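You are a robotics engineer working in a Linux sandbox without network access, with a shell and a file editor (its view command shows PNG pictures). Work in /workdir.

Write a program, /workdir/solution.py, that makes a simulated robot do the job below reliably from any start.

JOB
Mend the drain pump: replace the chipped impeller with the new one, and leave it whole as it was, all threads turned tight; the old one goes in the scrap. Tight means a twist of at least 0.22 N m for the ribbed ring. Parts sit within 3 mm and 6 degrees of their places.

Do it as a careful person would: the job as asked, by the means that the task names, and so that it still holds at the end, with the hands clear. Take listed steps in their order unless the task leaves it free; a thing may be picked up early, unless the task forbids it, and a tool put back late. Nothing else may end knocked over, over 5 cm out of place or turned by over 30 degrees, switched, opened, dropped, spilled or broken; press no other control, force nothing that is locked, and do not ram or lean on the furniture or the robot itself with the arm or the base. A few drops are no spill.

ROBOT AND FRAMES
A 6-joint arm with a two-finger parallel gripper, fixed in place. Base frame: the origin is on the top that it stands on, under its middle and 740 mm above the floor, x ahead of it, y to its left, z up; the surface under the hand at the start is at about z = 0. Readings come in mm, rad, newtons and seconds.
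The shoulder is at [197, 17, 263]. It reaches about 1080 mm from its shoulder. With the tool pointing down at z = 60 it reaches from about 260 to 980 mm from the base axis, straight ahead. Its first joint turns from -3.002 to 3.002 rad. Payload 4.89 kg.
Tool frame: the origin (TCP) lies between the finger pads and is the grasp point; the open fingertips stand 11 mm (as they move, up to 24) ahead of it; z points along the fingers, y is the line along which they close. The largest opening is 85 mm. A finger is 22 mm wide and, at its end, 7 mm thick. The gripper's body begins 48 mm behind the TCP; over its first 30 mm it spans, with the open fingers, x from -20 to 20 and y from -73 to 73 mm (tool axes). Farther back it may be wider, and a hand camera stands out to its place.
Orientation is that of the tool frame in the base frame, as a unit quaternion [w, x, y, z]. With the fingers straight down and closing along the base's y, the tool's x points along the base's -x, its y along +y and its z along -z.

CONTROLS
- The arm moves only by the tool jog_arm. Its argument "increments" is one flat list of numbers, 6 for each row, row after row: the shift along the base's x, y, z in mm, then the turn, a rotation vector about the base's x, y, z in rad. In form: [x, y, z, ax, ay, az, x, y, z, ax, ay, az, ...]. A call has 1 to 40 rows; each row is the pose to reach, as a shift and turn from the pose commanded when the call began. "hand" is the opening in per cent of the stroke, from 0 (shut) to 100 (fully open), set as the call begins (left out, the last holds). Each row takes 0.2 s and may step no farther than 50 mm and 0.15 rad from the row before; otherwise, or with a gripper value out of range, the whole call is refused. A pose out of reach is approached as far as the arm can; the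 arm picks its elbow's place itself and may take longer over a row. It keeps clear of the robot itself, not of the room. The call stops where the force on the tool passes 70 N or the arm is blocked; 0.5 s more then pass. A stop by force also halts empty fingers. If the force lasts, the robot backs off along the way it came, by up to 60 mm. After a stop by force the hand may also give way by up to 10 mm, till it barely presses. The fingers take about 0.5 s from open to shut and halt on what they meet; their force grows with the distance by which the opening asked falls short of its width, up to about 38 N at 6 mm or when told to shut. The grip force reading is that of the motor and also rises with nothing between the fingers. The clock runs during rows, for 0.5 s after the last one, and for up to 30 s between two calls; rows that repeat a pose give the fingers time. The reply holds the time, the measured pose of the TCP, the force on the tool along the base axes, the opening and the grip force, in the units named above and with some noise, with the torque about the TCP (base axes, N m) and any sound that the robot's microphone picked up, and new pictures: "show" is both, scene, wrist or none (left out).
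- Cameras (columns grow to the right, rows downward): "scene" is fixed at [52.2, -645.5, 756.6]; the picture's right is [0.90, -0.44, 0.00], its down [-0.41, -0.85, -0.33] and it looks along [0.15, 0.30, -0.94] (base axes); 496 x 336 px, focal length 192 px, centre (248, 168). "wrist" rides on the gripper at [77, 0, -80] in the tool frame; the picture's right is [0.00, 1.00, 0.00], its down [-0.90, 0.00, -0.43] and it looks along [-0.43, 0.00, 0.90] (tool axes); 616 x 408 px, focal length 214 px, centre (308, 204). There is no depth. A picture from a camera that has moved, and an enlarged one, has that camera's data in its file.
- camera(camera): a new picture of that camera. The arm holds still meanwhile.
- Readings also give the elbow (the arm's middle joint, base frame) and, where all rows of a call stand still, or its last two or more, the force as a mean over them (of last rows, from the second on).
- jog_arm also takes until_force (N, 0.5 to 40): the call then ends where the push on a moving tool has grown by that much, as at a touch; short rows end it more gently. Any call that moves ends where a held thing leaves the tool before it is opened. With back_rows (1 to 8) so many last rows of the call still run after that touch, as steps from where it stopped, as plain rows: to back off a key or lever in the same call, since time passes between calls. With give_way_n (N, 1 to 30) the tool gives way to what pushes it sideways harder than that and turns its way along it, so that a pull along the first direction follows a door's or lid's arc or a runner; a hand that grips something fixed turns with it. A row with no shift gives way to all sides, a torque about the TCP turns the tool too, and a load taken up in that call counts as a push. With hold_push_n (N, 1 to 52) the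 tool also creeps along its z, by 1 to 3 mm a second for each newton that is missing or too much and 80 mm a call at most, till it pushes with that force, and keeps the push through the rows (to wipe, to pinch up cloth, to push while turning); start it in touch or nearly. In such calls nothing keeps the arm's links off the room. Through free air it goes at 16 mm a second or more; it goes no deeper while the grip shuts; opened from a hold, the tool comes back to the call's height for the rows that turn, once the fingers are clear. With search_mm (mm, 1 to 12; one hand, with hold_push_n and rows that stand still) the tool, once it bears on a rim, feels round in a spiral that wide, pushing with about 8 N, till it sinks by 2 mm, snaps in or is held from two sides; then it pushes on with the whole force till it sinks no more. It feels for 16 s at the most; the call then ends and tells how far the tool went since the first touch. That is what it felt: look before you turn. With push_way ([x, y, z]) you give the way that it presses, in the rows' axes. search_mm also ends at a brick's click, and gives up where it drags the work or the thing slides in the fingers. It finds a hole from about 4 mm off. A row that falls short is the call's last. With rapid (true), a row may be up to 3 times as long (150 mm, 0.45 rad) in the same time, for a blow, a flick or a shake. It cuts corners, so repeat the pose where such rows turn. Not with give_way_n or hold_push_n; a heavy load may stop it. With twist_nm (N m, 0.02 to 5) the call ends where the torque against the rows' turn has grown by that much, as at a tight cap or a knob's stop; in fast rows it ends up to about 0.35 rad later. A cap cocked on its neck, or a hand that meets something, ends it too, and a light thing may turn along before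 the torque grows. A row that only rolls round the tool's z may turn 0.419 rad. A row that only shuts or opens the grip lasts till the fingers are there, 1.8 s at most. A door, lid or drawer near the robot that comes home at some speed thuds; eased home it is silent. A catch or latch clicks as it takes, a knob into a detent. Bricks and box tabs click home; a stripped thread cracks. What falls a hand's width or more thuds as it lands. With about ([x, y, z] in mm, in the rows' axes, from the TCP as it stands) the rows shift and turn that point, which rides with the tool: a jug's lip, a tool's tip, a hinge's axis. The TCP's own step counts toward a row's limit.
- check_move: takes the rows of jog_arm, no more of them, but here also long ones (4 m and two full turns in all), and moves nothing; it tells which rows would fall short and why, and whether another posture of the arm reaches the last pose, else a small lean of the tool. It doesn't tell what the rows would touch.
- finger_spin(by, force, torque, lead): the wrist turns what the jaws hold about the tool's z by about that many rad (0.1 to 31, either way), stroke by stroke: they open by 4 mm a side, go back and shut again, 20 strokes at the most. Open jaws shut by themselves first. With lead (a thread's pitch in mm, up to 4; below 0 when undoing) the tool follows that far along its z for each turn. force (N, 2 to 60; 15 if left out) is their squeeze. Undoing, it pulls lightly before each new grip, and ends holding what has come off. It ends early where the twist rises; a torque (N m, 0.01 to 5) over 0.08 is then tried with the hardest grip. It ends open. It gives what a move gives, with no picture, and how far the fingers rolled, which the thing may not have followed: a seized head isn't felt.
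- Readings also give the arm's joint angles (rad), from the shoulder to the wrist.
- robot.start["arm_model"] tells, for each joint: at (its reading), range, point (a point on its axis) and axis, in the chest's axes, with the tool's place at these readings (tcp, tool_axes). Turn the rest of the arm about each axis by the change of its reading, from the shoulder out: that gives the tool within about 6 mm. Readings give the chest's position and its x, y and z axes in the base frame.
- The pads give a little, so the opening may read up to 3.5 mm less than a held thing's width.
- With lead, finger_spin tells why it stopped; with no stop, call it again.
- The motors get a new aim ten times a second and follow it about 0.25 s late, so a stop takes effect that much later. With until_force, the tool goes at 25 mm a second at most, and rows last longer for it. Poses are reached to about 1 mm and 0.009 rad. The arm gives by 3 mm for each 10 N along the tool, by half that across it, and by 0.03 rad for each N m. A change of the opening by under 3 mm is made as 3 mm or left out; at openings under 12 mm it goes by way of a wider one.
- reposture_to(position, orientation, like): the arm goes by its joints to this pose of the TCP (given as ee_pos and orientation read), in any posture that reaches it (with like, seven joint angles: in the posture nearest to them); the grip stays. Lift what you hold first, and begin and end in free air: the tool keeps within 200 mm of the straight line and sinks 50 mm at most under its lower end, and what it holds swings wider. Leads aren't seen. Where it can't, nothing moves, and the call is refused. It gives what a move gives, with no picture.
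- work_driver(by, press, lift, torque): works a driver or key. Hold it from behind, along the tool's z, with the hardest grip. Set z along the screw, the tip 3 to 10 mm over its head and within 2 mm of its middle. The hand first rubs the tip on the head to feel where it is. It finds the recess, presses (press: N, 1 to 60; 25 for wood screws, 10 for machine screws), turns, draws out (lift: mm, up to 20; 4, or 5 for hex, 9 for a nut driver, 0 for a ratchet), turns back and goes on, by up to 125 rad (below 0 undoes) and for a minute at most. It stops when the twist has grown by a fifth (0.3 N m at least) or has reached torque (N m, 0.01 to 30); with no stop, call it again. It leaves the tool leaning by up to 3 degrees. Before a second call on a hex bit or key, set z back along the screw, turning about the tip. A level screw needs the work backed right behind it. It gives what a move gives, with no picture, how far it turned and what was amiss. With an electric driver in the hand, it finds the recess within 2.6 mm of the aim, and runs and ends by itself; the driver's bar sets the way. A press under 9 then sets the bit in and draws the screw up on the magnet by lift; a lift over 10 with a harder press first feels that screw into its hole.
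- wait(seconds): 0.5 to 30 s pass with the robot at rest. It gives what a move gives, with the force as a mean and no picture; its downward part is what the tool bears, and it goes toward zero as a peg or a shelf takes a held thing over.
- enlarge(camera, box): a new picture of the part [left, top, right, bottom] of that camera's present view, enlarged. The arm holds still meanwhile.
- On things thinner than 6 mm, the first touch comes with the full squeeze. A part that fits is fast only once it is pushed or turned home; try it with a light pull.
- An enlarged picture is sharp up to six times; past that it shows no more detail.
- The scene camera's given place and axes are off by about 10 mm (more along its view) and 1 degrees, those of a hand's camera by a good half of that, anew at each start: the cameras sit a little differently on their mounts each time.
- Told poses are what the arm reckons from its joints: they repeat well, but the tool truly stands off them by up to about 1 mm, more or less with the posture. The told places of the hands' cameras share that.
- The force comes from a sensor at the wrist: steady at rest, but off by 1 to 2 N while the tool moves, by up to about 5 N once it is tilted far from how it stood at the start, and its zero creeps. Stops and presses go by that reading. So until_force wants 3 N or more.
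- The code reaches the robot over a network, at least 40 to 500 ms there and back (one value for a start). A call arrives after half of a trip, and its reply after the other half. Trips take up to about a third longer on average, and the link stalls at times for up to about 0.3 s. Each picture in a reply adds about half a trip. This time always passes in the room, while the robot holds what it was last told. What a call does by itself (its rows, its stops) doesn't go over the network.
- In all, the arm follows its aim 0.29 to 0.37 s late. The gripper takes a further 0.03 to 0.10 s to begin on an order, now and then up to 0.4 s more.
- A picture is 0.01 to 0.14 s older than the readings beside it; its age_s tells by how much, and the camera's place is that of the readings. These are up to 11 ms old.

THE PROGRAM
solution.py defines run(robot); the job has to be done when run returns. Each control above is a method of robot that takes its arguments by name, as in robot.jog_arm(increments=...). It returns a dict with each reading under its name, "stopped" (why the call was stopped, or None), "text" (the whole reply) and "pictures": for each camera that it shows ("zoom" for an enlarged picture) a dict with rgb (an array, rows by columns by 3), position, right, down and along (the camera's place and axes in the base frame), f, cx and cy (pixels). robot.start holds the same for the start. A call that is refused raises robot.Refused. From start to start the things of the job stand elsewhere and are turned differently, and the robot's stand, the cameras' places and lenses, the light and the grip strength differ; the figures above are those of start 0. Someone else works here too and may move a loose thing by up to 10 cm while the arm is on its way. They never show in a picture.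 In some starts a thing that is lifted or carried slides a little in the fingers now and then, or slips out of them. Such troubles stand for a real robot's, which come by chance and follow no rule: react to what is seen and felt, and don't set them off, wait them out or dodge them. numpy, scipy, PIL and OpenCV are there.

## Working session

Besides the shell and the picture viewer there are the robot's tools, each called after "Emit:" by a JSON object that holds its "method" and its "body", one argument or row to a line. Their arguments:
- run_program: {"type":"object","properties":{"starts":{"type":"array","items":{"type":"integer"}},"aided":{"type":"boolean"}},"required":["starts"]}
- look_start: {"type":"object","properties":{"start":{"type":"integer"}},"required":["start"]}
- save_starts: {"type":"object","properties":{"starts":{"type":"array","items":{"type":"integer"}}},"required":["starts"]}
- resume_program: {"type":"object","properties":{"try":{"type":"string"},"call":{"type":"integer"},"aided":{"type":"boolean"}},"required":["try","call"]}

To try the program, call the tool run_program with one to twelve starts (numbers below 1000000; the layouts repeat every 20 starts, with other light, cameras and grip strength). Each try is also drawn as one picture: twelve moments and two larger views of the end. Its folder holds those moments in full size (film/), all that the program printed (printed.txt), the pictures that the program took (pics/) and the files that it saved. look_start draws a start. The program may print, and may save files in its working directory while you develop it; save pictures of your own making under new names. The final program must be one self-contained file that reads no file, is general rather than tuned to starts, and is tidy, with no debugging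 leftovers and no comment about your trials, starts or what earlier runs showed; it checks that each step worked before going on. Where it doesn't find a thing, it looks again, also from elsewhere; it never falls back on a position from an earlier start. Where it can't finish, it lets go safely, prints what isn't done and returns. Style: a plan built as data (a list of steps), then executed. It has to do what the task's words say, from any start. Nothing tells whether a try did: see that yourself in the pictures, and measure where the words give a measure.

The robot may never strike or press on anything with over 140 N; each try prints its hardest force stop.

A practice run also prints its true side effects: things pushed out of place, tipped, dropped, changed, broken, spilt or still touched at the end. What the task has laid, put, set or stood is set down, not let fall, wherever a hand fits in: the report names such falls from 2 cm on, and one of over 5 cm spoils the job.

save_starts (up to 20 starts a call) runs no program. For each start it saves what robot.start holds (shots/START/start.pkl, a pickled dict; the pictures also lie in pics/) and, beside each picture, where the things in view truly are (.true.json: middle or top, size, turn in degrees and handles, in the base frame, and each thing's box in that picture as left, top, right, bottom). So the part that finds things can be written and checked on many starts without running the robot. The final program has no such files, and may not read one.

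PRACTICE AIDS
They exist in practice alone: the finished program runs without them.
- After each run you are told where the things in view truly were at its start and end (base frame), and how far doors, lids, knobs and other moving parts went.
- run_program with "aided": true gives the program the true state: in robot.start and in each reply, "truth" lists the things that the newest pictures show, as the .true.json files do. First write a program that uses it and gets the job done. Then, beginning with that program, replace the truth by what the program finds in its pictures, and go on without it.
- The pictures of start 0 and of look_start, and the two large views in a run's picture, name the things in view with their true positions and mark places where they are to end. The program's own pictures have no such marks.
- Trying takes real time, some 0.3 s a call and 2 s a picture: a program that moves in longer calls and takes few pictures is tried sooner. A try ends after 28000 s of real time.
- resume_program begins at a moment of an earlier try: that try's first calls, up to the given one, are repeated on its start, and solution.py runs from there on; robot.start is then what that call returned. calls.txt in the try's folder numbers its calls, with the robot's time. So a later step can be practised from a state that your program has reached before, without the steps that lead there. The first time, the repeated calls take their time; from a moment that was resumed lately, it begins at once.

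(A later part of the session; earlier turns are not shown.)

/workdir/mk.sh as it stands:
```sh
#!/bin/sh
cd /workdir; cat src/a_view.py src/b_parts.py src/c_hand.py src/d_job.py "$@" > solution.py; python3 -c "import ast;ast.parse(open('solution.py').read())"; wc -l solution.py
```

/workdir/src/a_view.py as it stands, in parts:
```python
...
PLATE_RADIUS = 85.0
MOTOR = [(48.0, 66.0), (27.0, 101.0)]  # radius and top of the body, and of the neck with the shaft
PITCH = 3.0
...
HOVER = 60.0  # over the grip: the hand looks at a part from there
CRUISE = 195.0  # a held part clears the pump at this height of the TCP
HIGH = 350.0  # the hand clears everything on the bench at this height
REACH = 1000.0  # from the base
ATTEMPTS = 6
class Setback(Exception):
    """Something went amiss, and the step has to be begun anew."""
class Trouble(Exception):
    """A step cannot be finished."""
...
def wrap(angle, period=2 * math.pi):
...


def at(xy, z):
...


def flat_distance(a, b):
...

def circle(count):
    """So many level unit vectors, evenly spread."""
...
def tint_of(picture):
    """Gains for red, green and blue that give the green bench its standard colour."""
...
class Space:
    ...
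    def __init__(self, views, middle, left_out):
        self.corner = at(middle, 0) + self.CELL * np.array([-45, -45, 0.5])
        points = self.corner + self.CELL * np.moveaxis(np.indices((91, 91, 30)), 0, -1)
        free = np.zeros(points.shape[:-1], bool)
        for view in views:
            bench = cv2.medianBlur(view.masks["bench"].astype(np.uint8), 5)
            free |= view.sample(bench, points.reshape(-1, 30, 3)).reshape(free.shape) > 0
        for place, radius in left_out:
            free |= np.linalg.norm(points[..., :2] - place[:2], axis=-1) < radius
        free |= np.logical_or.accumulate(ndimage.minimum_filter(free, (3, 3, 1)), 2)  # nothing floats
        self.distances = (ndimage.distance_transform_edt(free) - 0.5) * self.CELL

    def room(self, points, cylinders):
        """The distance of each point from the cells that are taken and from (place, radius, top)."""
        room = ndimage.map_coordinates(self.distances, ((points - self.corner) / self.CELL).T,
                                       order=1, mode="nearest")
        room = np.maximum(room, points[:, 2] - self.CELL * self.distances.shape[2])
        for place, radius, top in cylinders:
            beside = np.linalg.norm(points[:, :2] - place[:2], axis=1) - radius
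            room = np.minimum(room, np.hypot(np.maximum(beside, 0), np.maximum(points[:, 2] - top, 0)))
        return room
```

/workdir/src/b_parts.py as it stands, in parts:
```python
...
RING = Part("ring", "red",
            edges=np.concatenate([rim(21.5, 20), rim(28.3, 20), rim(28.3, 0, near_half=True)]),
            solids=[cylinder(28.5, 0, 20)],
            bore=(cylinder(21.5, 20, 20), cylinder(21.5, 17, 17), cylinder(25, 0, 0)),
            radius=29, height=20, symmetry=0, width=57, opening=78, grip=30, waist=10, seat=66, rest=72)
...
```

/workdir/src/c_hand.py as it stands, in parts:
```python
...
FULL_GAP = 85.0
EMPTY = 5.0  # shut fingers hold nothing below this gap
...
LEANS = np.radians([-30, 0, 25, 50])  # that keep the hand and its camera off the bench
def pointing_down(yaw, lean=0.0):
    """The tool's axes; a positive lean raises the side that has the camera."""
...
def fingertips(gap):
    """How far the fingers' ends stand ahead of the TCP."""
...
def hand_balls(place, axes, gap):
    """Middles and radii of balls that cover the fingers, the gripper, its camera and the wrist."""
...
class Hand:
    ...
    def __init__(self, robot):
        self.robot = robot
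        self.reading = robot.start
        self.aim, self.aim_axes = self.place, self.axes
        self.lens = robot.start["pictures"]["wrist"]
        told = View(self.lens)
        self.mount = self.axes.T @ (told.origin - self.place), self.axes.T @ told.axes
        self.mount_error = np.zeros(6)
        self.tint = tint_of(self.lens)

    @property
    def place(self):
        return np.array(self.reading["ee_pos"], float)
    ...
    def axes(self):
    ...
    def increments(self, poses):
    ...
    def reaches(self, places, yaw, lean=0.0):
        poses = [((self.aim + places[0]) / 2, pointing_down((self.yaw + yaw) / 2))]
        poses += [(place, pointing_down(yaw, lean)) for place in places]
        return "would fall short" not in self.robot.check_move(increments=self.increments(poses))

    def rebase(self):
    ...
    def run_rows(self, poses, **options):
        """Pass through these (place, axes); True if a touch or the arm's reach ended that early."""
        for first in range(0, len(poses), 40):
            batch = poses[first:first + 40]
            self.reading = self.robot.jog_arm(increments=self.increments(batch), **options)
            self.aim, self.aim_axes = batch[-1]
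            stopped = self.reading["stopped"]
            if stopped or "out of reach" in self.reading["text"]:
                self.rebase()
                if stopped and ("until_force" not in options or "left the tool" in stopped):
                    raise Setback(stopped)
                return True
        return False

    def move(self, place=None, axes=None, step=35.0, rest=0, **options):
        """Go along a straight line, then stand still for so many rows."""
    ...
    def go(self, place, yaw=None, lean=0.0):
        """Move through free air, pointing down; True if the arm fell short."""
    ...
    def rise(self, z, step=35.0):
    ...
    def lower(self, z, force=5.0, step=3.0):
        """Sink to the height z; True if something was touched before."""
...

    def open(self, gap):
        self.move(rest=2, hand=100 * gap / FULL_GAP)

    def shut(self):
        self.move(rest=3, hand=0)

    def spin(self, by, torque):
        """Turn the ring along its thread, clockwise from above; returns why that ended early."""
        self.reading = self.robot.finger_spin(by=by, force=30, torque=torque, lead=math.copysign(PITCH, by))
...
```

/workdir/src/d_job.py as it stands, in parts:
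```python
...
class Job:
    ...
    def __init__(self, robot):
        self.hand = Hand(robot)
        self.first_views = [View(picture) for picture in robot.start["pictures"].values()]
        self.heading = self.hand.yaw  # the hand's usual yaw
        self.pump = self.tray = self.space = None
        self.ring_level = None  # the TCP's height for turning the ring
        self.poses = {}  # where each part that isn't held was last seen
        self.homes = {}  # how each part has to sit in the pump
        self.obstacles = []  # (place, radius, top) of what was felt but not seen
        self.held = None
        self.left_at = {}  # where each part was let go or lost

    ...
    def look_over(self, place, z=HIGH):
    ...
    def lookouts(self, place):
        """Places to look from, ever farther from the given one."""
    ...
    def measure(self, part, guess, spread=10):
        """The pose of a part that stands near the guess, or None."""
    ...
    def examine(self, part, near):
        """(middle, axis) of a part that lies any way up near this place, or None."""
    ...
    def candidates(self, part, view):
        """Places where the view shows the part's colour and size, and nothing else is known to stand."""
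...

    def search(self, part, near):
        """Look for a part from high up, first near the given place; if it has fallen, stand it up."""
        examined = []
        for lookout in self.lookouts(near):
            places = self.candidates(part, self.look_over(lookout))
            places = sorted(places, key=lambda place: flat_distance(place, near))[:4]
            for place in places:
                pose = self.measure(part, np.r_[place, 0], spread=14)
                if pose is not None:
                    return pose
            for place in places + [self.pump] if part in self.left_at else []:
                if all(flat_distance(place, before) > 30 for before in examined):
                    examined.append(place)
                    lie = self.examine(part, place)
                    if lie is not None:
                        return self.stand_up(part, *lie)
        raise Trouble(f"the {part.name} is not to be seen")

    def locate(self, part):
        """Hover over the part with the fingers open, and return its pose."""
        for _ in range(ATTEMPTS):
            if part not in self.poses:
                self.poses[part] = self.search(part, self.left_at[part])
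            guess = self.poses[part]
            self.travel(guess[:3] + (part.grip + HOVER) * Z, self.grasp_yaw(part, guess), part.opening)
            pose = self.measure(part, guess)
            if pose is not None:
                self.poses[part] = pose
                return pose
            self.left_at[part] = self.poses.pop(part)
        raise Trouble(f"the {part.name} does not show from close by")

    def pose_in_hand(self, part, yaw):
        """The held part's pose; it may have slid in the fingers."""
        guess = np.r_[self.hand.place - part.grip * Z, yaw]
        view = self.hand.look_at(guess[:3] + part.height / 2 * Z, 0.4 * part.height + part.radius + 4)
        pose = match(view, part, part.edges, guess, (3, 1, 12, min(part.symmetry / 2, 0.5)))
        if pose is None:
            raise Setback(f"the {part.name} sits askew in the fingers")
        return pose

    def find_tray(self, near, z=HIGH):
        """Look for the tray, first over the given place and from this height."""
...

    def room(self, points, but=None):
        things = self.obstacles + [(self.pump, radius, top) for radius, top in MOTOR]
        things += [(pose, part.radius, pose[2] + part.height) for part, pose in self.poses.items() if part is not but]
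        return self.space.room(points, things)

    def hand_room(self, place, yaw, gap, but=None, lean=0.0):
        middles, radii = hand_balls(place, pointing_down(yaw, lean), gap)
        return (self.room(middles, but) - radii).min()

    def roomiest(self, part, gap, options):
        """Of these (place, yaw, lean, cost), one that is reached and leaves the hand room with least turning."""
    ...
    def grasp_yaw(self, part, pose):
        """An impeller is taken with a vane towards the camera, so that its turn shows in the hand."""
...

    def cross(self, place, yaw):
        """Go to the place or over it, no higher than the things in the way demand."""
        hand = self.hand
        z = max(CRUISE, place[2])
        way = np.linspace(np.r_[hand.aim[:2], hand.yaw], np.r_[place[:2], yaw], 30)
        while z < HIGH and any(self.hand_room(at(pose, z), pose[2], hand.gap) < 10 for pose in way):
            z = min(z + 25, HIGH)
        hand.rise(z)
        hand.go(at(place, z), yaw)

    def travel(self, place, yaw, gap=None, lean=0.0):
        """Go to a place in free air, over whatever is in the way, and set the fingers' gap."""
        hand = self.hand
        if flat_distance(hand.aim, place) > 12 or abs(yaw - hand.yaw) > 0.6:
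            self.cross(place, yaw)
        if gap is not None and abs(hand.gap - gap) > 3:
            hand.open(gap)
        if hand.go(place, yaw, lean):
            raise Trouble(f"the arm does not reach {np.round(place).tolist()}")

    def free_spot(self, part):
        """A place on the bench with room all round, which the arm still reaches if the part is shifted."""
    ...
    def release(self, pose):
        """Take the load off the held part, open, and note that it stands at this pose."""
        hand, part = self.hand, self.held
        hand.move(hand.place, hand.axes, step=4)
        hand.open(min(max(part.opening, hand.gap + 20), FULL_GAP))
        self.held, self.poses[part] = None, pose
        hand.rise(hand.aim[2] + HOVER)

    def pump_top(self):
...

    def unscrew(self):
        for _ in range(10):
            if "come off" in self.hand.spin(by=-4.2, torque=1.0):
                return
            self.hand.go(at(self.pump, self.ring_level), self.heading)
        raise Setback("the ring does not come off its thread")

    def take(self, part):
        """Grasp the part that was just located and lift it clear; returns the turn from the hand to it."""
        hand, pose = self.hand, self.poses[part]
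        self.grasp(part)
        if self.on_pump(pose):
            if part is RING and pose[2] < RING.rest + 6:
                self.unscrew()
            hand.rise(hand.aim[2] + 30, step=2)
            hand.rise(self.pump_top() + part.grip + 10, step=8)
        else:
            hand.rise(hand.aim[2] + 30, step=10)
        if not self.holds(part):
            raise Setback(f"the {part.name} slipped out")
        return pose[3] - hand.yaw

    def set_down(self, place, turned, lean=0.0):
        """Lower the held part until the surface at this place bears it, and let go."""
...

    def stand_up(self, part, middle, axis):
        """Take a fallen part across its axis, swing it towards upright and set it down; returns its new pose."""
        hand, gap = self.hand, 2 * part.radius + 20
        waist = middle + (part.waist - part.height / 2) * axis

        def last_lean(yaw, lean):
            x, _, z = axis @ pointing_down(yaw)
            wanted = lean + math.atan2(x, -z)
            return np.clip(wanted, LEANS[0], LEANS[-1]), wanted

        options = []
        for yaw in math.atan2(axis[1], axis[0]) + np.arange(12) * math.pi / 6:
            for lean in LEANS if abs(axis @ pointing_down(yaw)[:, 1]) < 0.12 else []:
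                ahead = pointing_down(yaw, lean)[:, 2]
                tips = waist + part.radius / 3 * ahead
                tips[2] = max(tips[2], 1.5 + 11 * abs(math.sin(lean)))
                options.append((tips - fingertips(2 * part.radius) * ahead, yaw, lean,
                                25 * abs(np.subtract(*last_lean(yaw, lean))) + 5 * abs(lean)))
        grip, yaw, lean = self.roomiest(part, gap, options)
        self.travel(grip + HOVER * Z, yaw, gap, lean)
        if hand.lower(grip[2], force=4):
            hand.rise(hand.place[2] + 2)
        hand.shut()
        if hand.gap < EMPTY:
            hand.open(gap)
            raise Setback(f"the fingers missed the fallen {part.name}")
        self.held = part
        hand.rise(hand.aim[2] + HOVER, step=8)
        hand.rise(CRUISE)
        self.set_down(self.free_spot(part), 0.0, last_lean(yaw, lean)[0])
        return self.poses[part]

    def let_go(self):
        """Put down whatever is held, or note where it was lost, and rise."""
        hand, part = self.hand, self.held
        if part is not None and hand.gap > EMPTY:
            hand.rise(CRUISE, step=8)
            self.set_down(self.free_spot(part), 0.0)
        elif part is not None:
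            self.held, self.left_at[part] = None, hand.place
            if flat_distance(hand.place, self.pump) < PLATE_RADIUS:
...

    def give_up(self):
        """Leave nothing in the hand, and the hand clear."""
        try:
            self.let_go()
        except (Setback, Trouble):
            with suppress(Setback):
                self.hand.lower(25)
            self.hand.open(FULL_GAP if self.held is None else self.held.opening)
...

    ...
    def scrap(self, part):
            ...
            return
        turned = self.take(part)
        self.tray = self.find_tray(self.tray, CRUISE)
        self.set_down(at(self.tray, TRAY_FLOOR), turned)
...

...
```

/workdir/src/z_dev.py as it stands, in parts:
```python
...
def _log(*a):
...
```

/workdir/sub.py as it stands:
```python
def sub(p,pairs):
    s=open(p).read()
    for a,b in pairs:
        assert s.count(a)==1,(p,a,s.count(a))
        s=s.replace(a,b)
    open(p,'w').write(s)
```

View /tmp/s.png

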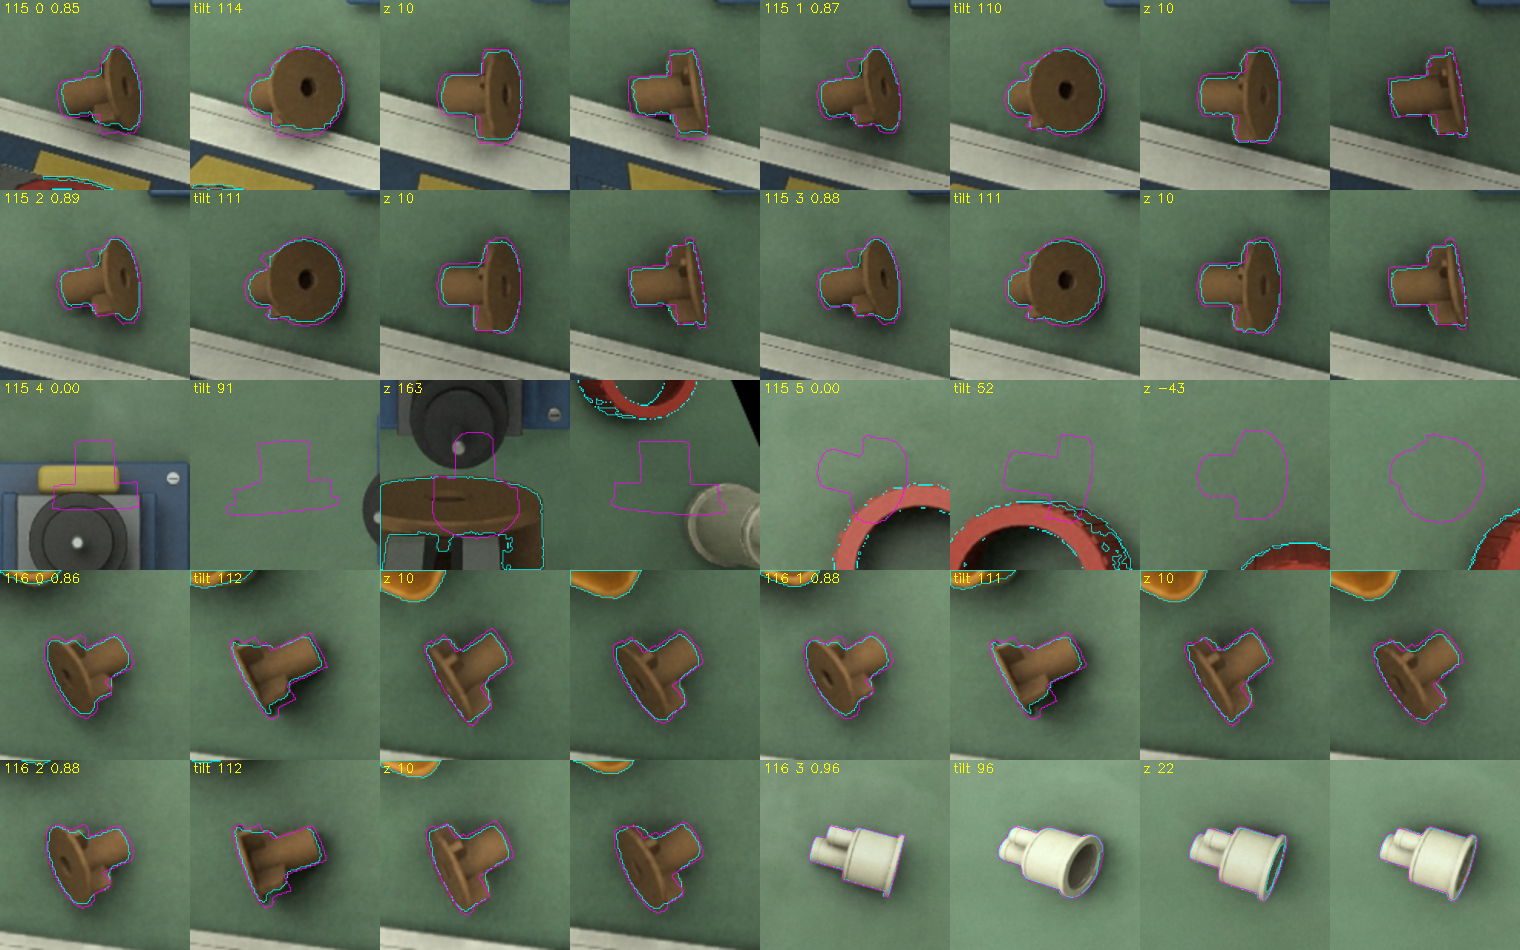

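```bash
cd /workdir && python3 - <<'E'
from sub import sub
sub('src/a_view.py',[
('''        self.distances = (ndimage.distance_transform_edt(free) - 0.5) * self.CELL
''','''        outside, inside = (ndimage.distance_transform_edt(cells) for cells in (free, ~free))
        self.distances = (outside - np.maximum(inside - 1, 0) - 0.5) * self.CELL
'''),
('''        room = np.maximum(room, points[:, 2] - self.CELL * self.distances.shape[2])
''','''        above = points[:, 2] - self.CELL * self.distances.shape[2]
        room = np.where(above > 0, np.maximum(room, above), room)
'''),
('''(27.0, 101.0)]  # radius and top of the body, and of the neck with the shaft''','''(27.0, 108.0)]  # radius and top of the body, and of the neck with an impeller'''),
('''CRUISE = 195.0  # a held part clears the pump at this height of the TCP
''','''CARRY = 140.0  # a held part clears the loose ones at this height of the TCP
CRUISE = 195.0  # the hand clears the pump at this height
'''),
])
sub('src/c_hand.py',[
('''        self.tint = tint_of(self.lens)

''','''        self.tint = tint_of(self.lens)
        self.is_shut = False

'''),
('''    def open(self, gap):
        self.move(rest=2, hand=100 * gap / FULL_GAP)

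    def shut(self):
        self.move(rest=3, hand=0)
''','''    def open(self, gap):
        self.is_shut = False
        self.move(rest=2, hand=100 * min(gap / FULL_GAP, 1))

    def shut(self):
        self.is_shut = True
        self.move(rest=3, hand=0)
'''),
('''        self.rebase()
        return self.reading["stopped"] or ""
''','''        self.rebase()
        why = self.reading["stopped"] or ""
        self.is_shut = "come off" in why
        return why
'''),
('''        return "would fall short" not in self.robot.check_move(increments=self.increments(poses))
''','''        r = self.robot.check_move(increments=self.increments(poses))
        if "would fall short" in r and len(places) == 2: _log('   CHECK', np.round(self.aim).tolist(), round(self.yaw,2), np.round(places[-1]).tolist(), round(yaw,2), round(lean,2), r['text'][:200])
        return "would fall short" not in r
'''),
])
s=open('src/d_job.py').read()
def between(a,b): return s[s.index(a):s.index(b)]
sub('src/d_job.py',[
(between('    def search(self','    def pose_in_hand'),'''    def search(self, part, near):
        """Look for a part from high up, first near the given place; if it has fallen, stand it up."""
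        may_have_fallen = part in self.left_at
        if may_have_fallen and flat_distance(near, self.pump) < PLATE_RADIUS:
            pose = self.hover(part, np.r_[self.pump[:2], part.seat + 30, self.heading])
            if pose is not None:
                return pose
        examined = []
        for lookout in self.lookouts(near):
            places = self.candidates(part, self.look_over(lookout))
            places = sorted(places, key=lambda place: flat_distance(place, near))[:4]
            for place in places:
                pose = self.measure(part, np.r_[place, 0], spread=14)
                if pose is not None and (not may_have_fallen or self.hover(part, pose) is not None):
                    return pose
            for place in places + [self.pump] if may_have_fallen else []:
                if all(flat_distance(place, before) > 30 for before in examined):
                    examined.append(place)
                    lie = self.examine(part, place)
                    if lie is not None:
                        return self.stand_up(part, *lie)
        raise Trouble(f"the {part.name} is not to be seen")

    def hover(self, part, guess):
        """Go over the guessed pose with the fingers open; returns the part's pose, or None."""
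        self.travel(guess[:3] + (part.grip + HOVER) * Z, self.grasp_yaw(part, guess), part.opening)
        return self.measure(part, guess)

    def locate(self, part):
        """End up hovering over the standing part, wherever it has got to, and return its pose."""
        for _ in range(ATTEMPTS):
            if part not in self.poses:
                self.poses[part] = self.search(part, self.left_at[part])
            pose = self.hover(part, self.poses[part])
            if pose is not None:
                self.poses[part] = pose
                return pose
            self.left_at[part] = self.poses.pop(part)
        raise Trouble(f"the {part.name} does not come to stand")

'''),
('''        middles, radii = hand_balls(place, pointing_down(yaw, lean), gap)
''','''        middles, radii = hand_balls(place, pointing_down(yaw, lean), gap)
'''),
(between('    def cross(self','    def travel('),'''    def cross(self, place, yaw):
        """Go to the place or over it, no higher than the things in the way demand."""
        hand, part = self.hand, self.held
        way = np.linspace(np.r_[hand.aim[:2], hand.yaw], np.r_[place[:2], yaw], 30)

        def is_clear(z):
            if part is not None and self.room(way * [1, 1, 0] + (z - part.grip - 8) * Z, aside=part.radius).min() <= 0:
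                return False
            return all(self.hand_room(at(pose, z), pose[2], hand.gap) > 10 for pose in way)

        z = max(CRUISE if part is None else CARRY, place[2])
        while z < HIGH and not is_clear(z):
            z += 10
        hand.rise(z)
        hand.go(at(place, z), yaw)

'''),
(between('    def unscrew(self','    def take('),'''    def comes_free(self):
        """Try the held part with a light pull."""
        hand = self.hand
        before = hand.aim
        if not hand.move(before + 10 * Z, step=2, until_force=8):
            return True
        hand.move(before, step=4)
        return False

    def unscrew(self):
        for _ in range(6):
            self.hand.spin(by=-4.2, torque=1.0)
            if self.hand.is_shut:
                return
            self.hand.go(at(self.pump, self.ring_level), self.heading)
        raise Setback("the ring does not come off its thread")

'''),
('''            if part is RING and pose[2] < RING.rest + 6:
''','''            if part is RING and (pose[2] < RING.seat + 3 or not self.comes_free()):
'''),
('''        hand.open(min(max(part.opening, hand.gap + 20), FULL_GAP))
''','''        hand.open(max(part.opening, hand.gap + 20))
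'''),
(between('    def stand_up(self','    def give_up('),'''    def stand_up(self, part, middle, axis):
        """Take a fallen part, swing it towards upright as far as there is room, and set it down; returns its pose."""
        hand = self.hand
        gap = min(math.hypot(2 * part.radius, part.height) + 15, FULL_GAP)
        tilt = math.acos(np.clip(axis[2], -1, 1))

        def swing(yaw, lean):
            """How far the hand can bring the part up, if it holds it across its axis."""
            x, y, z = axis @ pointing_down(yaw)
            return np.clip(lean + math.atan2(x, -z), LEANS[0], LEANS[-1]) - lean if abs(y) < 0.12 else 0.0

        options = []
        for yaw in math.atan2(axis[1], axis[0]) + np.arange(12) * math.pi / 6:
            for lean in LEANS if swing(yaw, 0.0) else [0.0]:
                ahead = pointing_down(yaw, lean)[:, 2]
                tips = middle + bool(swing(yaw, 0.0)) * (part.waist - part.height / 2) * axis + part.radius / 3 * ahead
                tips[2] = max(tips[2], 1.5 + 11 * abs(math.sin(lean)))
                cost = 15 * (tilt - abs(swing(yaw, lean))) + 3 * abs(lean)
                options.append((tips - fingertips(2 * part.radius) * ahead, yaw, lean, cost))
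        grip, yaw, lean = self.roomiest(part, gap, options)
        self.travel(grip + HOVER * Z, yaw, gap, lean)
        if hand.lower(grip[2], force=4):
            if hand.place[2] > grip[2] + part.radius / 2:
                self.obstacles.append((hand.place + gap / 2 * hand.axes[:, 1], 0.0, hand.place[2]))
                raise Setback(f"the hand met something beside the fallen {part.name}")
            hand.rise(hand.place[2] + 3)
        hand.shut()
        if hand.gap < EMPTY:
            raise Setback(f"the fingers missed the fallen {part.name}")
        self.held = part
        hand.rise(CARRY, step=10)
        self.set_down(self.free_spot(part), 0.0, lean + swing(yaw, lean))
        return self.poses[part]

    def let_go(self):
        """Put down whatever is held, or note where it was lost, and rise."""
        hand, part = self.hand, self.held
        if part is not None and hand.is_shut and hand.gap > EMPTY:
            hand.rise(self.pump_top() + part.grip + 10, step=8)
            self.set_down(self.free_spot(part), 0.0)
        elif part is not None:
            self.held, self.left_at[part] = None, hand.place
        if hand.is_shut:
            hand.open(hand.gap + 20)
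        hand.rise(CRUISE)

'''),
('''    def room(self, points, but=None):
''','''    def room(self, points, but=None, aside=0.0):
'''),
("self.find_tray(self.tray, CRUISE)","self.find_tray(self.tray, CARRY)"),
])
E
grep -n "def room" -A8 src/d_job.py src/a_view.py | cut -c1-160
```

```text
src/d_job.py:133:    def room(self, points, but=None, aside=0.0):
src/d_job.py-134-        things = self.obstacles + [(self.pump, radius, top) for radius, top in MOTOR]
src/d_job.py-135-        things += [(pose, part.radius, pose[2] + part.height) for part, pose in self.poses.items() if part is not but]
src/d_job.py-136-        return self.space.room(points, things)
src/d_job.py-137-
src/d_job.py-138-    def hand_room(self, place, yaw, gap, but=None, lean=0.0):
src/d_job.py-139-        middles, radii = hand_balls(place, pointing_down(yaw, lean), gap)
src/d_job.py-140-        return (self.room(middles, but) - radii).min()
src/d_job.py-141-
src/d_job.py:142:    def roomiest(self, part, gap, options):
src/d_job.py-143-        """Of these (place, yaw, lean, cost), one that is reached and leaves the hand room with least turning."""
src/d_job.py-144-        ranked = []
src/d_job.py-145-        for place, yaw, lean, cost in options:
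src/d_job.py-146-            yaw = self.hand.wrist_yaw(place, yaw)
src/d_job.py-147-            if yaw is not None:
src/d_job.py-148-                room = min(self.hand_room(place, yaw, gap, part, lean), 20)
src/d_job.py-149-                ranked.append((cost + 2 * abs(yaw - self.heading) - room, place, yaw, lean))
src/d_job.py-150-        for _, place, yaw, lean in sorted(ranked, key=lambda option: option[0]):
--
src/a_view.py:275:    def room(self, points, cylinders):
src/a_view.py-276-        """The distance of each point from the cells that are taken and from (place, radius, top)."""
src/a_view.py-277-        room = ndimage.map_coordinates(self.distances, ((points - self.corner) / self.CELL).T,
src/a_view.py-278-                                       order=1, mode="nearest")
src/a_view.py-279-        above = points[:, 2] - self.CELL * self.distances.shape[2]
src/a_view.py-280-        room = np.where(above > 0, np.maximum(room, above), room)
src/a_view.py-281-        for place, radius, top in cylinders:
src/a_view.py-282-            beside = np.linalg.norm(points[:, :2] - place[:2], axis=1) - radius
src/a_view.py-283-            room = np.minimum(room, np.hypot(np.maximum(beside, 0), np.maximum(points[:, 2] - top, 0)))
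```

```bash
cd /workdir && python3 - <<'E'
from sub import sub
sub('src/d_job.py',[
("def room(self, points, but=None, aside=0.0):","def room(self, points, but=None):"),
('''        def is_clear(z):
            if part is not None and self.room(way * [1, 1, 0] + (z - part.grip - 8) * Z, aside=part.radius).min() <= 0:
                return False
            return all(self.hand_room(at(pose, z), pose[2], hand.gap) > 10 for pose in way)

        z = max(CRUISE if part is None else CARRY, place[2])
        while z < HIGH and not is_clear(z):
            z += 10
''','''        load = np.zeros((1, 3)) if part is None else part.radius * circle(8) - part.grip * Z
        z = max(CRUISE if part is None else CARRY, place[2])
        for pose in way if z < HIGH else []:
            while z < HIGH and min(self.hand_room(at(pose, z), pose[2], hand.gap),
                                   self.room(at(pose, z) + load).min()) < 9:
                z += 10
'''),
('''        way = np.linspace(np.r_[hand.aim[:2], hand.yaw], np.r_[place[:2], yaw], 30)

''','''        way = np.linspace(np.r_[hand.aim[:2], hand.yaw], np.r_[place[:2], yaw], 30)
'''),
('''                self.obstacles.append((hand.place + gap / 2 * hand.axes[:, 1], 0.0, hand.place[2]))
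''','''                self.blocked_yaws.append(yaw)
'''),
('''                options.append((tips''','''                cost += 30 * sum(abs(wrap(yaw - blocked)) < 0.3 for blocked in self.blocked_yaws)
                options.append((tips'''),
('''        self.held = None
        self.left_at''','''        self.blocked_yaws = []  # with which the hand met something on its way to a fallen part
        self.held = None
        self.left_at'''),
])
E
./mk.sh src/y_drop.py src/z_dev.py
```

```text
1297 solution.py
```

Emit:
{"method": "run_program", "body": {
  "starts": [114,115,116,117,122,123]
}}

```text
start 114: the program ran to its end; ended at 671 s after 437 calls; force stops 0; side effects: none; picture: runs/028_start114/film.png
truly, at the start (base frame, mm): new impeller middle [287.0, -562.0, 12.0], turned -59.0 degrees; pump housing middle [255.0, -450.0, 111.0], turned -90.0 degrees; ribbed ring middle [255.0, -450.0, 76.0], turned -90.0 degrees; scrap top [196.0, -718.0, 4.0], turned -51.0 degrees; scrap tray middle [196.0, -718.0, 13.0], turned -51.0 degrees; drain pump leaflet middle [487.0, -543.0, 133.0], turned -105.0 degrees
truly, at the end (base frame, mm): pump housing middle [254.0, -450.0, 111.0], turned -89.0 degrees; ribbed ring middle [255.0, -450.0, 76.0], turned 89.0 degrees; chipped impeller middle [197.0, -718.0, 16.0], turned -119.0 degrees; scrap top [196.0, -718.0, 4.0], turned -51.0 degrees; drain pump leaflet middle [487.0, -543.0, 133.0], turned -105.0 degrees; scrap tray middle [196.0, -718.0, 13.0], turned -51.0 degrees
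Setback: DROP ring at [255.0, -450.0, 183.0]
Setback: DROP housing at [183.0, -504.0, 159.0]
Setback: DROP new impeller at [255.0, -450.0, 161.0]
Setback: DROP ring at [316.0, -300.0, 156.0]
The pump is mended.

start 115: the program ran to its end; ended at 537 s after 323 calls; force stops 0; side effects: dp worn was dropped, not set down; picture: runs/028_start115/film.png
truly, at the start (base frame, mm): new impeller middle [143.0, -657.0, 12.0], turned 141.0 degrees; pump housing middle [255.0, -600.0, 111.0], turned -90.0 degrees; ribbed ring middle [255.0, -600.0, 76.0], turned -90.0 degrees; scrap top [104.0, -826.0, 4.0], turned -146.0 degrees; scrap tray middle [104.0, -826.0, 13.0], turned -146.0 degrees
truly, at the end (base frame, mm): pump housing middle [254.0, -600.0, 111.0], turned -90.0 degrees; ribbed ring middle [255.0, -600.0, 76.0], turned -95.0 degrees; chipped impeller middle [89.0, -868.0, 15.0], turned -139.0 degrees; scrap top [104.0, -826.0, 4.0], turned -146.0 degrees; drain pump leaflet middle [475.0, -578.0, 133.0], turned -106.0 degrees; scrap tray middle [104.0, -826.0, 13.0], turned -146.0 degrees
Setback: DROP ring at [165.0, -449.0, 190.0]
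Setback: DROP housing at [285.0, -389.0, 160.0]
Setback: DROP chipped impeller at [105.0, -825.0, 170.0]
Setback: DROP new impeller at [255.0, -599.0, 160.0]
Setback: DROP housing at [265.0, -541.0, 164.0]
The pump is mended.

start 116: the program ran to its end; ended at 254 s after 148 calls; force stops 0; side effects: dp housing on the floor; picture: runs/028_start116/film.png
truly, at the start (base frame, mm): new impeller middle [103.0, -763.0, 12.0], turned -179.0 degrees; pump housing middle [205.0, -600.0, 111.0], turned -90.0 degrees; ribbed ring middle [205.0, -600.0, 76.0], turned -90.0 degrees; scrap top [246.0, -842.0, 4.0], turned -114.0 degrees
truly, at the end (base frame, mm): new impeller middle [103.0, -763.0, 12.0], turned -179.0 degrees; ribbed ring middle [295.0, -450.0, 10.0], turned -146.0 degrees; chipped impeller middle [205.0, -600.0, 96.0], turned -90.0 degrees; scrap top [246.0, -842.0, 4.0], turned -114.0 degrees
Setback: DROP housing at [26.0, -660.0, 159.0]
Could not lift the housing off and put it aside: the housing is not to be seen
Not done: lift the housing off and put it aside; pull the chipped impeller off and put it in the scrap; push the new impeller on; put the housing back; put the ring back; turn the ring tight; take the hand away

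start 117: the program ran to its end; ended at 489 s after 360 calls; force stops 0; side effects: dp worn was dropped, not set down; picture: runs/028_start117/film.png
truly, at the start (base frame, mm): new impeller middle [109.0, -587.0, 12.0], turned 133.0 degrees; pump housing middle [255.0, -500.0, 111.0], turned -90.0 degrees; ribbed ring middle [255.0, -500.0, 76.0], turned -90.0 degrees; scrap top [306.0, -844.0, 4.0], turned -99.0 degrees
truly, at the end (base frame, mm): new impeller middle [255.0, -500.0, 96.0], turned 89.0 degrees; pump housing middle [75.0, -479.0, 21.0], turned 30.0 degrees; ribbed ring middle [315.0, -651.0, 10.0], turned 95.0 degrees; chipped impeller middle [299.0, -826.0, 16.0], turned -114.0 degrees; scrap top [306.0, -844.0, 4.0], turned -99.0 degrees
Setback: DROP ring at [255.0, -500.0, 176.0]
Setback: DROP chipped impeller at [307.0, -843.0, 140.0]
Setback: DROP new impeller at [255.0, -500.0, 151.0]
Setback: the fingers missed the new impeller
Setback: the fingers missed the new impeller
Setback: the new impeller sits askew in the fingers
Setback: DROP housing at [203.0, -619.0, 164.0]
Could not put the housing back: the housing is out of the arm's reach
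Not done: put the housing back; put the ring back; turn the ring tight; take the hand away

start 122: the program ran to its end; ended at 373 s after 238 calls; force stops 0; side effects: dp worn was dropped, not set down; picture: runs/028_start122/film.png
truly, at the start (base frame, mm): new impeller middle [96.0, -674.0, 12.0], turned -58.0 degrees; pump housing middle [205.0, -550.0, 111.0], turned -90.0 degrees; ribbed ring middle [205.0, -550.0, 76.0], turned -90.0 degrees; scrap top [209.0, -831.0, 4.0], turned -121.0 degrees; drain pump leaflet middle [503.0, -517.0, 133.0], turned -75.0 degrees
truly, at the end (base frame, mm): new impeller middle [96.0, -674.0, 12.0], turned -58.0 degrees; pump housing middle [295.0, -670.0, 33.0], turned -90.0 degrees; ribbed ring middle [205.0, -371.0, 10.0], turned 95.0 degrees; chipped impeller middle [348.0, -938.0, 11.0], turned 91.0 degrees; scrap top [209.0, -831.0, 4.0], turned -121.0 degrees; scrap tray middle [209.0, -831.0, 13.0], turned -121.0 degrees
Setback: DROP ring at [205.0, -550.0, 168.0]
Setback: DROP housing at [205.0, -551.0, 159.0]
Setback: DROP chipped impeller at [257.0, -830.0, 153.0]
Could not pull the chipped impeller off and put it in the scrap: the chipped impeller is out of the arm's reach
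Not done: pull the chipped impeller off and put it in the scrap; push the new impeller on; put the housing back; put the ring back; turn the ring tight; take the hand away

start 123: the program ran to its end; ended at 660 s after 458 calls; force stops 0; side effects: none; picture: runs/028_start123/film.png
truly, at the start (base frame, mm): new impeller middle [149.0, -558.0, 12.0], turned 122.0 degrees; pump housing middle [255.0, -500.0, 111.0], turned -90.0 degrees; ribbed ring middle [255.0, -500.0, 76.0], turned -90.0 degrees; scrap top [119.0, -666.0, 4.0], turned -165.0 degrees; scrap tray middle [119.0, -666.0, 13.0], turned -165.0 degrees; drain pump leaflet middle [534.0, -632.0, 133.0], turned -69.0 degrees
truly, at the end (base frame, mm): new impeller middle [255.0, -500.0, 96.0], turned 180.0 degrees; pump housing middle [322.0, -620.0, 21.0], turned 14.0 degrees; ribbed ring middle [265.0, -363.0, 10.0], turned -101.0 degrees; chipped impeller middle [131.0, -662.0, 16.0], turned -89.0 degrees; scrap top [119.0, -666.0, 4.0], turned -165.0 degrees; drain pump leaflet middle [534.0, -632.0, 133.0], turned -69.0 degrees; scrap tray middle [119.0, -666.0, 13.0], turned -165.0 degrees
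Setback: DROP ring at [281.0, -341.0, 190.0]
Setback: DROP housing at [315.0, -649.0, 101.0]
Setback: DROP new impeller at [149.0, -556.0, 161.0]
Setback: stopped in row 3: the held thing left the tool; the commanded pose is now the measured one
Could not put the housing back: the housing does not come to stand
Not done: put the housing back; put the ring back; turn the ring tight; take the hand away
```

```bash
cd /workdir && sed -n '/held thing left/,$p' runs/028_start123/dev.txt | grep "outline\|roomiest (housing,85\|set_down\|PRINT" | sed 's/| tcp.*//; s/  */ /g' | cut -c1-120 | head -20; grep -h CHECK runs/028_start117/dev.txt | tail -8 | sed 's/  */ /g' | cut -c1-220; grep -h CHECK runs/028_start122/dev.txt | tail -3 | sed 's/  */ /g'| cut -c1-220;  sed -n '/DROP new/,/askew/p' runs/028_start117/dev.txt | grep "match\|grasp\|take" | sed 's/  */ /g' | cut -c1-170 | head -20
```

```text
 324 PRINT Setback: stopped in row 3: the held thing left the tool; the commanded pose is now the measured one
 340 outline 0 housing overlap 0.97 [312.67, -804.0, 20.75] tilt 97 towards -51
 340 roomiest (housing,85.00,..) -> ([305.8, -795.51, 33.59],-0.89,0.00)
 374 set_down ([314.98, -648.77, 0.0],0.00,-0.52) -> None 
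 391 outline 1 housing overlap 0.97 [339.06, -644.27, 21.02] tilt 97 towards 31
 391 roomiest (housing,85.00,..) -> ([325.59, -652.5, 32.73],-2.59,0.44)
 427 set_down ([314.98, -648.77, 0.0],0.00,0.87) -> None 
 449 outline 2 housing overlap 0.96 [311.62, -622.16, 21.88] tilt 97 towards 88
 449 roomiest (housing,85.00,..) -> ([311.33, -633.06, 34.8],-1.60,0.00)
 482 set_down ([314.98, -648.77, 0.0],0.00,0.87) -> None 
 504 outline 3 housing overlap 0.94 [317.97, -586.76, 21.67] tilt 97 towards 88
 504 roomiest (housing,85.00,..) -> ([317.52, -602.54, 33.45],-1.60,0.44)
 538 set_down ([314.98, -648.77, 0.0],0.00,0.87) -> None 
 560 outline 4 housing overlap 0.97 [309.83, -620.46, 21.33] tilt 103 towards 89
 560 roomiest (housing,85.00,..) -> ([309.62, -631.18, 35.29],-1.59,0.00)
 592 set_down ([314.98, -648.77, 0.0],0.00,0.87) -> None 
 615 outline 5 housing overlap 0.97 [335.38, -598.28, 21.18] tilt 98 towards 95
 615 roomiest (housing,85.00,..) -> ([336.86, -613.98, 33.07],-1.48,0.44)
 649 set_down ([314.98, -648.77, 0.0],0.00,0.87) -> None 
 655 PRINT Could not put the housing back: the housing does not come to stand
 483 CHECK [84.0, -290.0, 350.0] -0.01 [75.0, -479.0, 33.0] -1.84 0.0 would fall short: row 1, 2, 3 (row 1: the arm would meet the robot's body; short by 159.0 mm and 0.925 rad; another posture of the arm reaches the las
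 483 CHECK [84.0, -290.0, 350.0] -0.01 [75.0, -479.0, 33.0] -2.37 0.0 would fall short: row 1, 2, 3 (row 1: the arm would meet the robot's body; short by 159.0 mm and 1.169 rad; another posture of the arm reaches the las
 483 CHECK [84.0, -290.0, 350.0] -0.01 [75.0, -479.0, 33.0] -2.89 0.0 would fall short: row 1, 2, 3 (row 1: the arm would meet the robot's body; short by 159.0 mm and 1.431 rad; another posture of the arm reaches the las
 483 CHECK [84.0, -290.0, 350.0] -0.01 [75.0, -479.0, 33.0] -3.41 0.0 would fall short: row 1, 2, 3 (row 1: the arm would meet the robot's body; short by 159.0 mm and 1.693 rad; another posture of the arm reaches the las
 483 CHECK [84.0, -290.0, 350.0] -0.01 [75.0, -479.0, 33.0] -4.46 0.0 would fall short: row 1, 2, 3 (row 1: the arm would meet the robot's body; short by 159.0 mm and 2.234 rad; another posture of the arm reaches the las
 483 CHECK [84.0, -290.0, 350.0] -0.01 [64.0, -468.0, 33.0] -3.94 0.44 would fall short: row 1, 2, 3 (row 1: the arm would meet the robot's body; short by 157.0 mm and 1.972 rad; no clear posture reaches the last pose fr
 483 CHECK [84.0, -290.0, 350.0] -0.01 [63.0, -467.0, 33.0] -0.8 -0.52 would fall short: row 1, 2, 3 (row 1: the arm would meet the robot's body; short by 156.0 mm and 0.401 rad; no clear posture reaches the last pose fr
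 483 CHECK [84.0, -290.0, 350.0] -0.01 [61.0, -465.0, 30.0] -3.94 0.87 would fall short: row 1, 2, 3 (row 1: the arm would meet the robot's body; short by 157.0 mm and 1.972 rad; no clear posture reaches the last pose fr
 364 CHECK [298.0, -827.0, 348.0] -0.01 [348.0, -937.0, 30.0] -4.0 0.0 would fall short: row 1, 2, 3 (row 1: joint 3 at its end (1 is at the shoulder); short by 92.0 mm and 1.274 rad; no clear posture reaches the last po
 364 CHECK [298.0, -827.0, 348.0] -0.01 [335.0, -933.0, 30.0] -0.33 -0.52 would fall short: row 1 (row 1: joint 3 at its end (1 is at the shoulder); short by 71.0 mm and 0.087 rad; another posture of the arm reaches the 
 364 CHECK [298.0, -827.0, 348.0] -0.01 [331.0, -931.0, 26.0] -3.47 0.87 would fall short: row 1, 2, 3 (row 1: joint 3 at its end (1 is at the shoulder); short by 67.0 mm and 0.82 rad; another posture of the arm reaches 
 328 match 14 new impeller score 0.55 colour 0.95 [257.01, -499.66, 89.19, 0.02] 
 329 match 15 new impeller score 0.56 colour 0.96 [256.29, -499.2, 91.2, 0.03] 
 339 grasp (new impeller) RAISES Setback('the fingers missed the new impeller')
 339 take (new impeller) RAISES Setback('the fingers missed the new impeller')
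 345 match 16 new impeller score 0.50 colour 0.96 [256.6, -498.68, 90.64, 0.03] 
 352 grasp (new impeller) RAISES Setback('the fingers missed the new impeller')
 352 take (new impeller) RAISES Setback('the fingers missed the new impeller')
 357 match 17 new impeller score 0.48 colour 0.83 [250.66, -497.48, 101.1, 0.13] 
 364 grasp (new impeller) -> None | tcp [250.4, -497.7, 139.4] yaw 0.13 gap 14.4 Fz 1.3 Tz 0.02
 368 take (new impeller) -> 0.00 | tcp [251.1, -497.3, 169.4] yaw 0.13 gap 13.9 Fz -0.6 Tz 0.0
 369 match 18 new impeller score 0.32 colour 0.18 [257.66, -498.74, 117.87, -0.2] NONE
```

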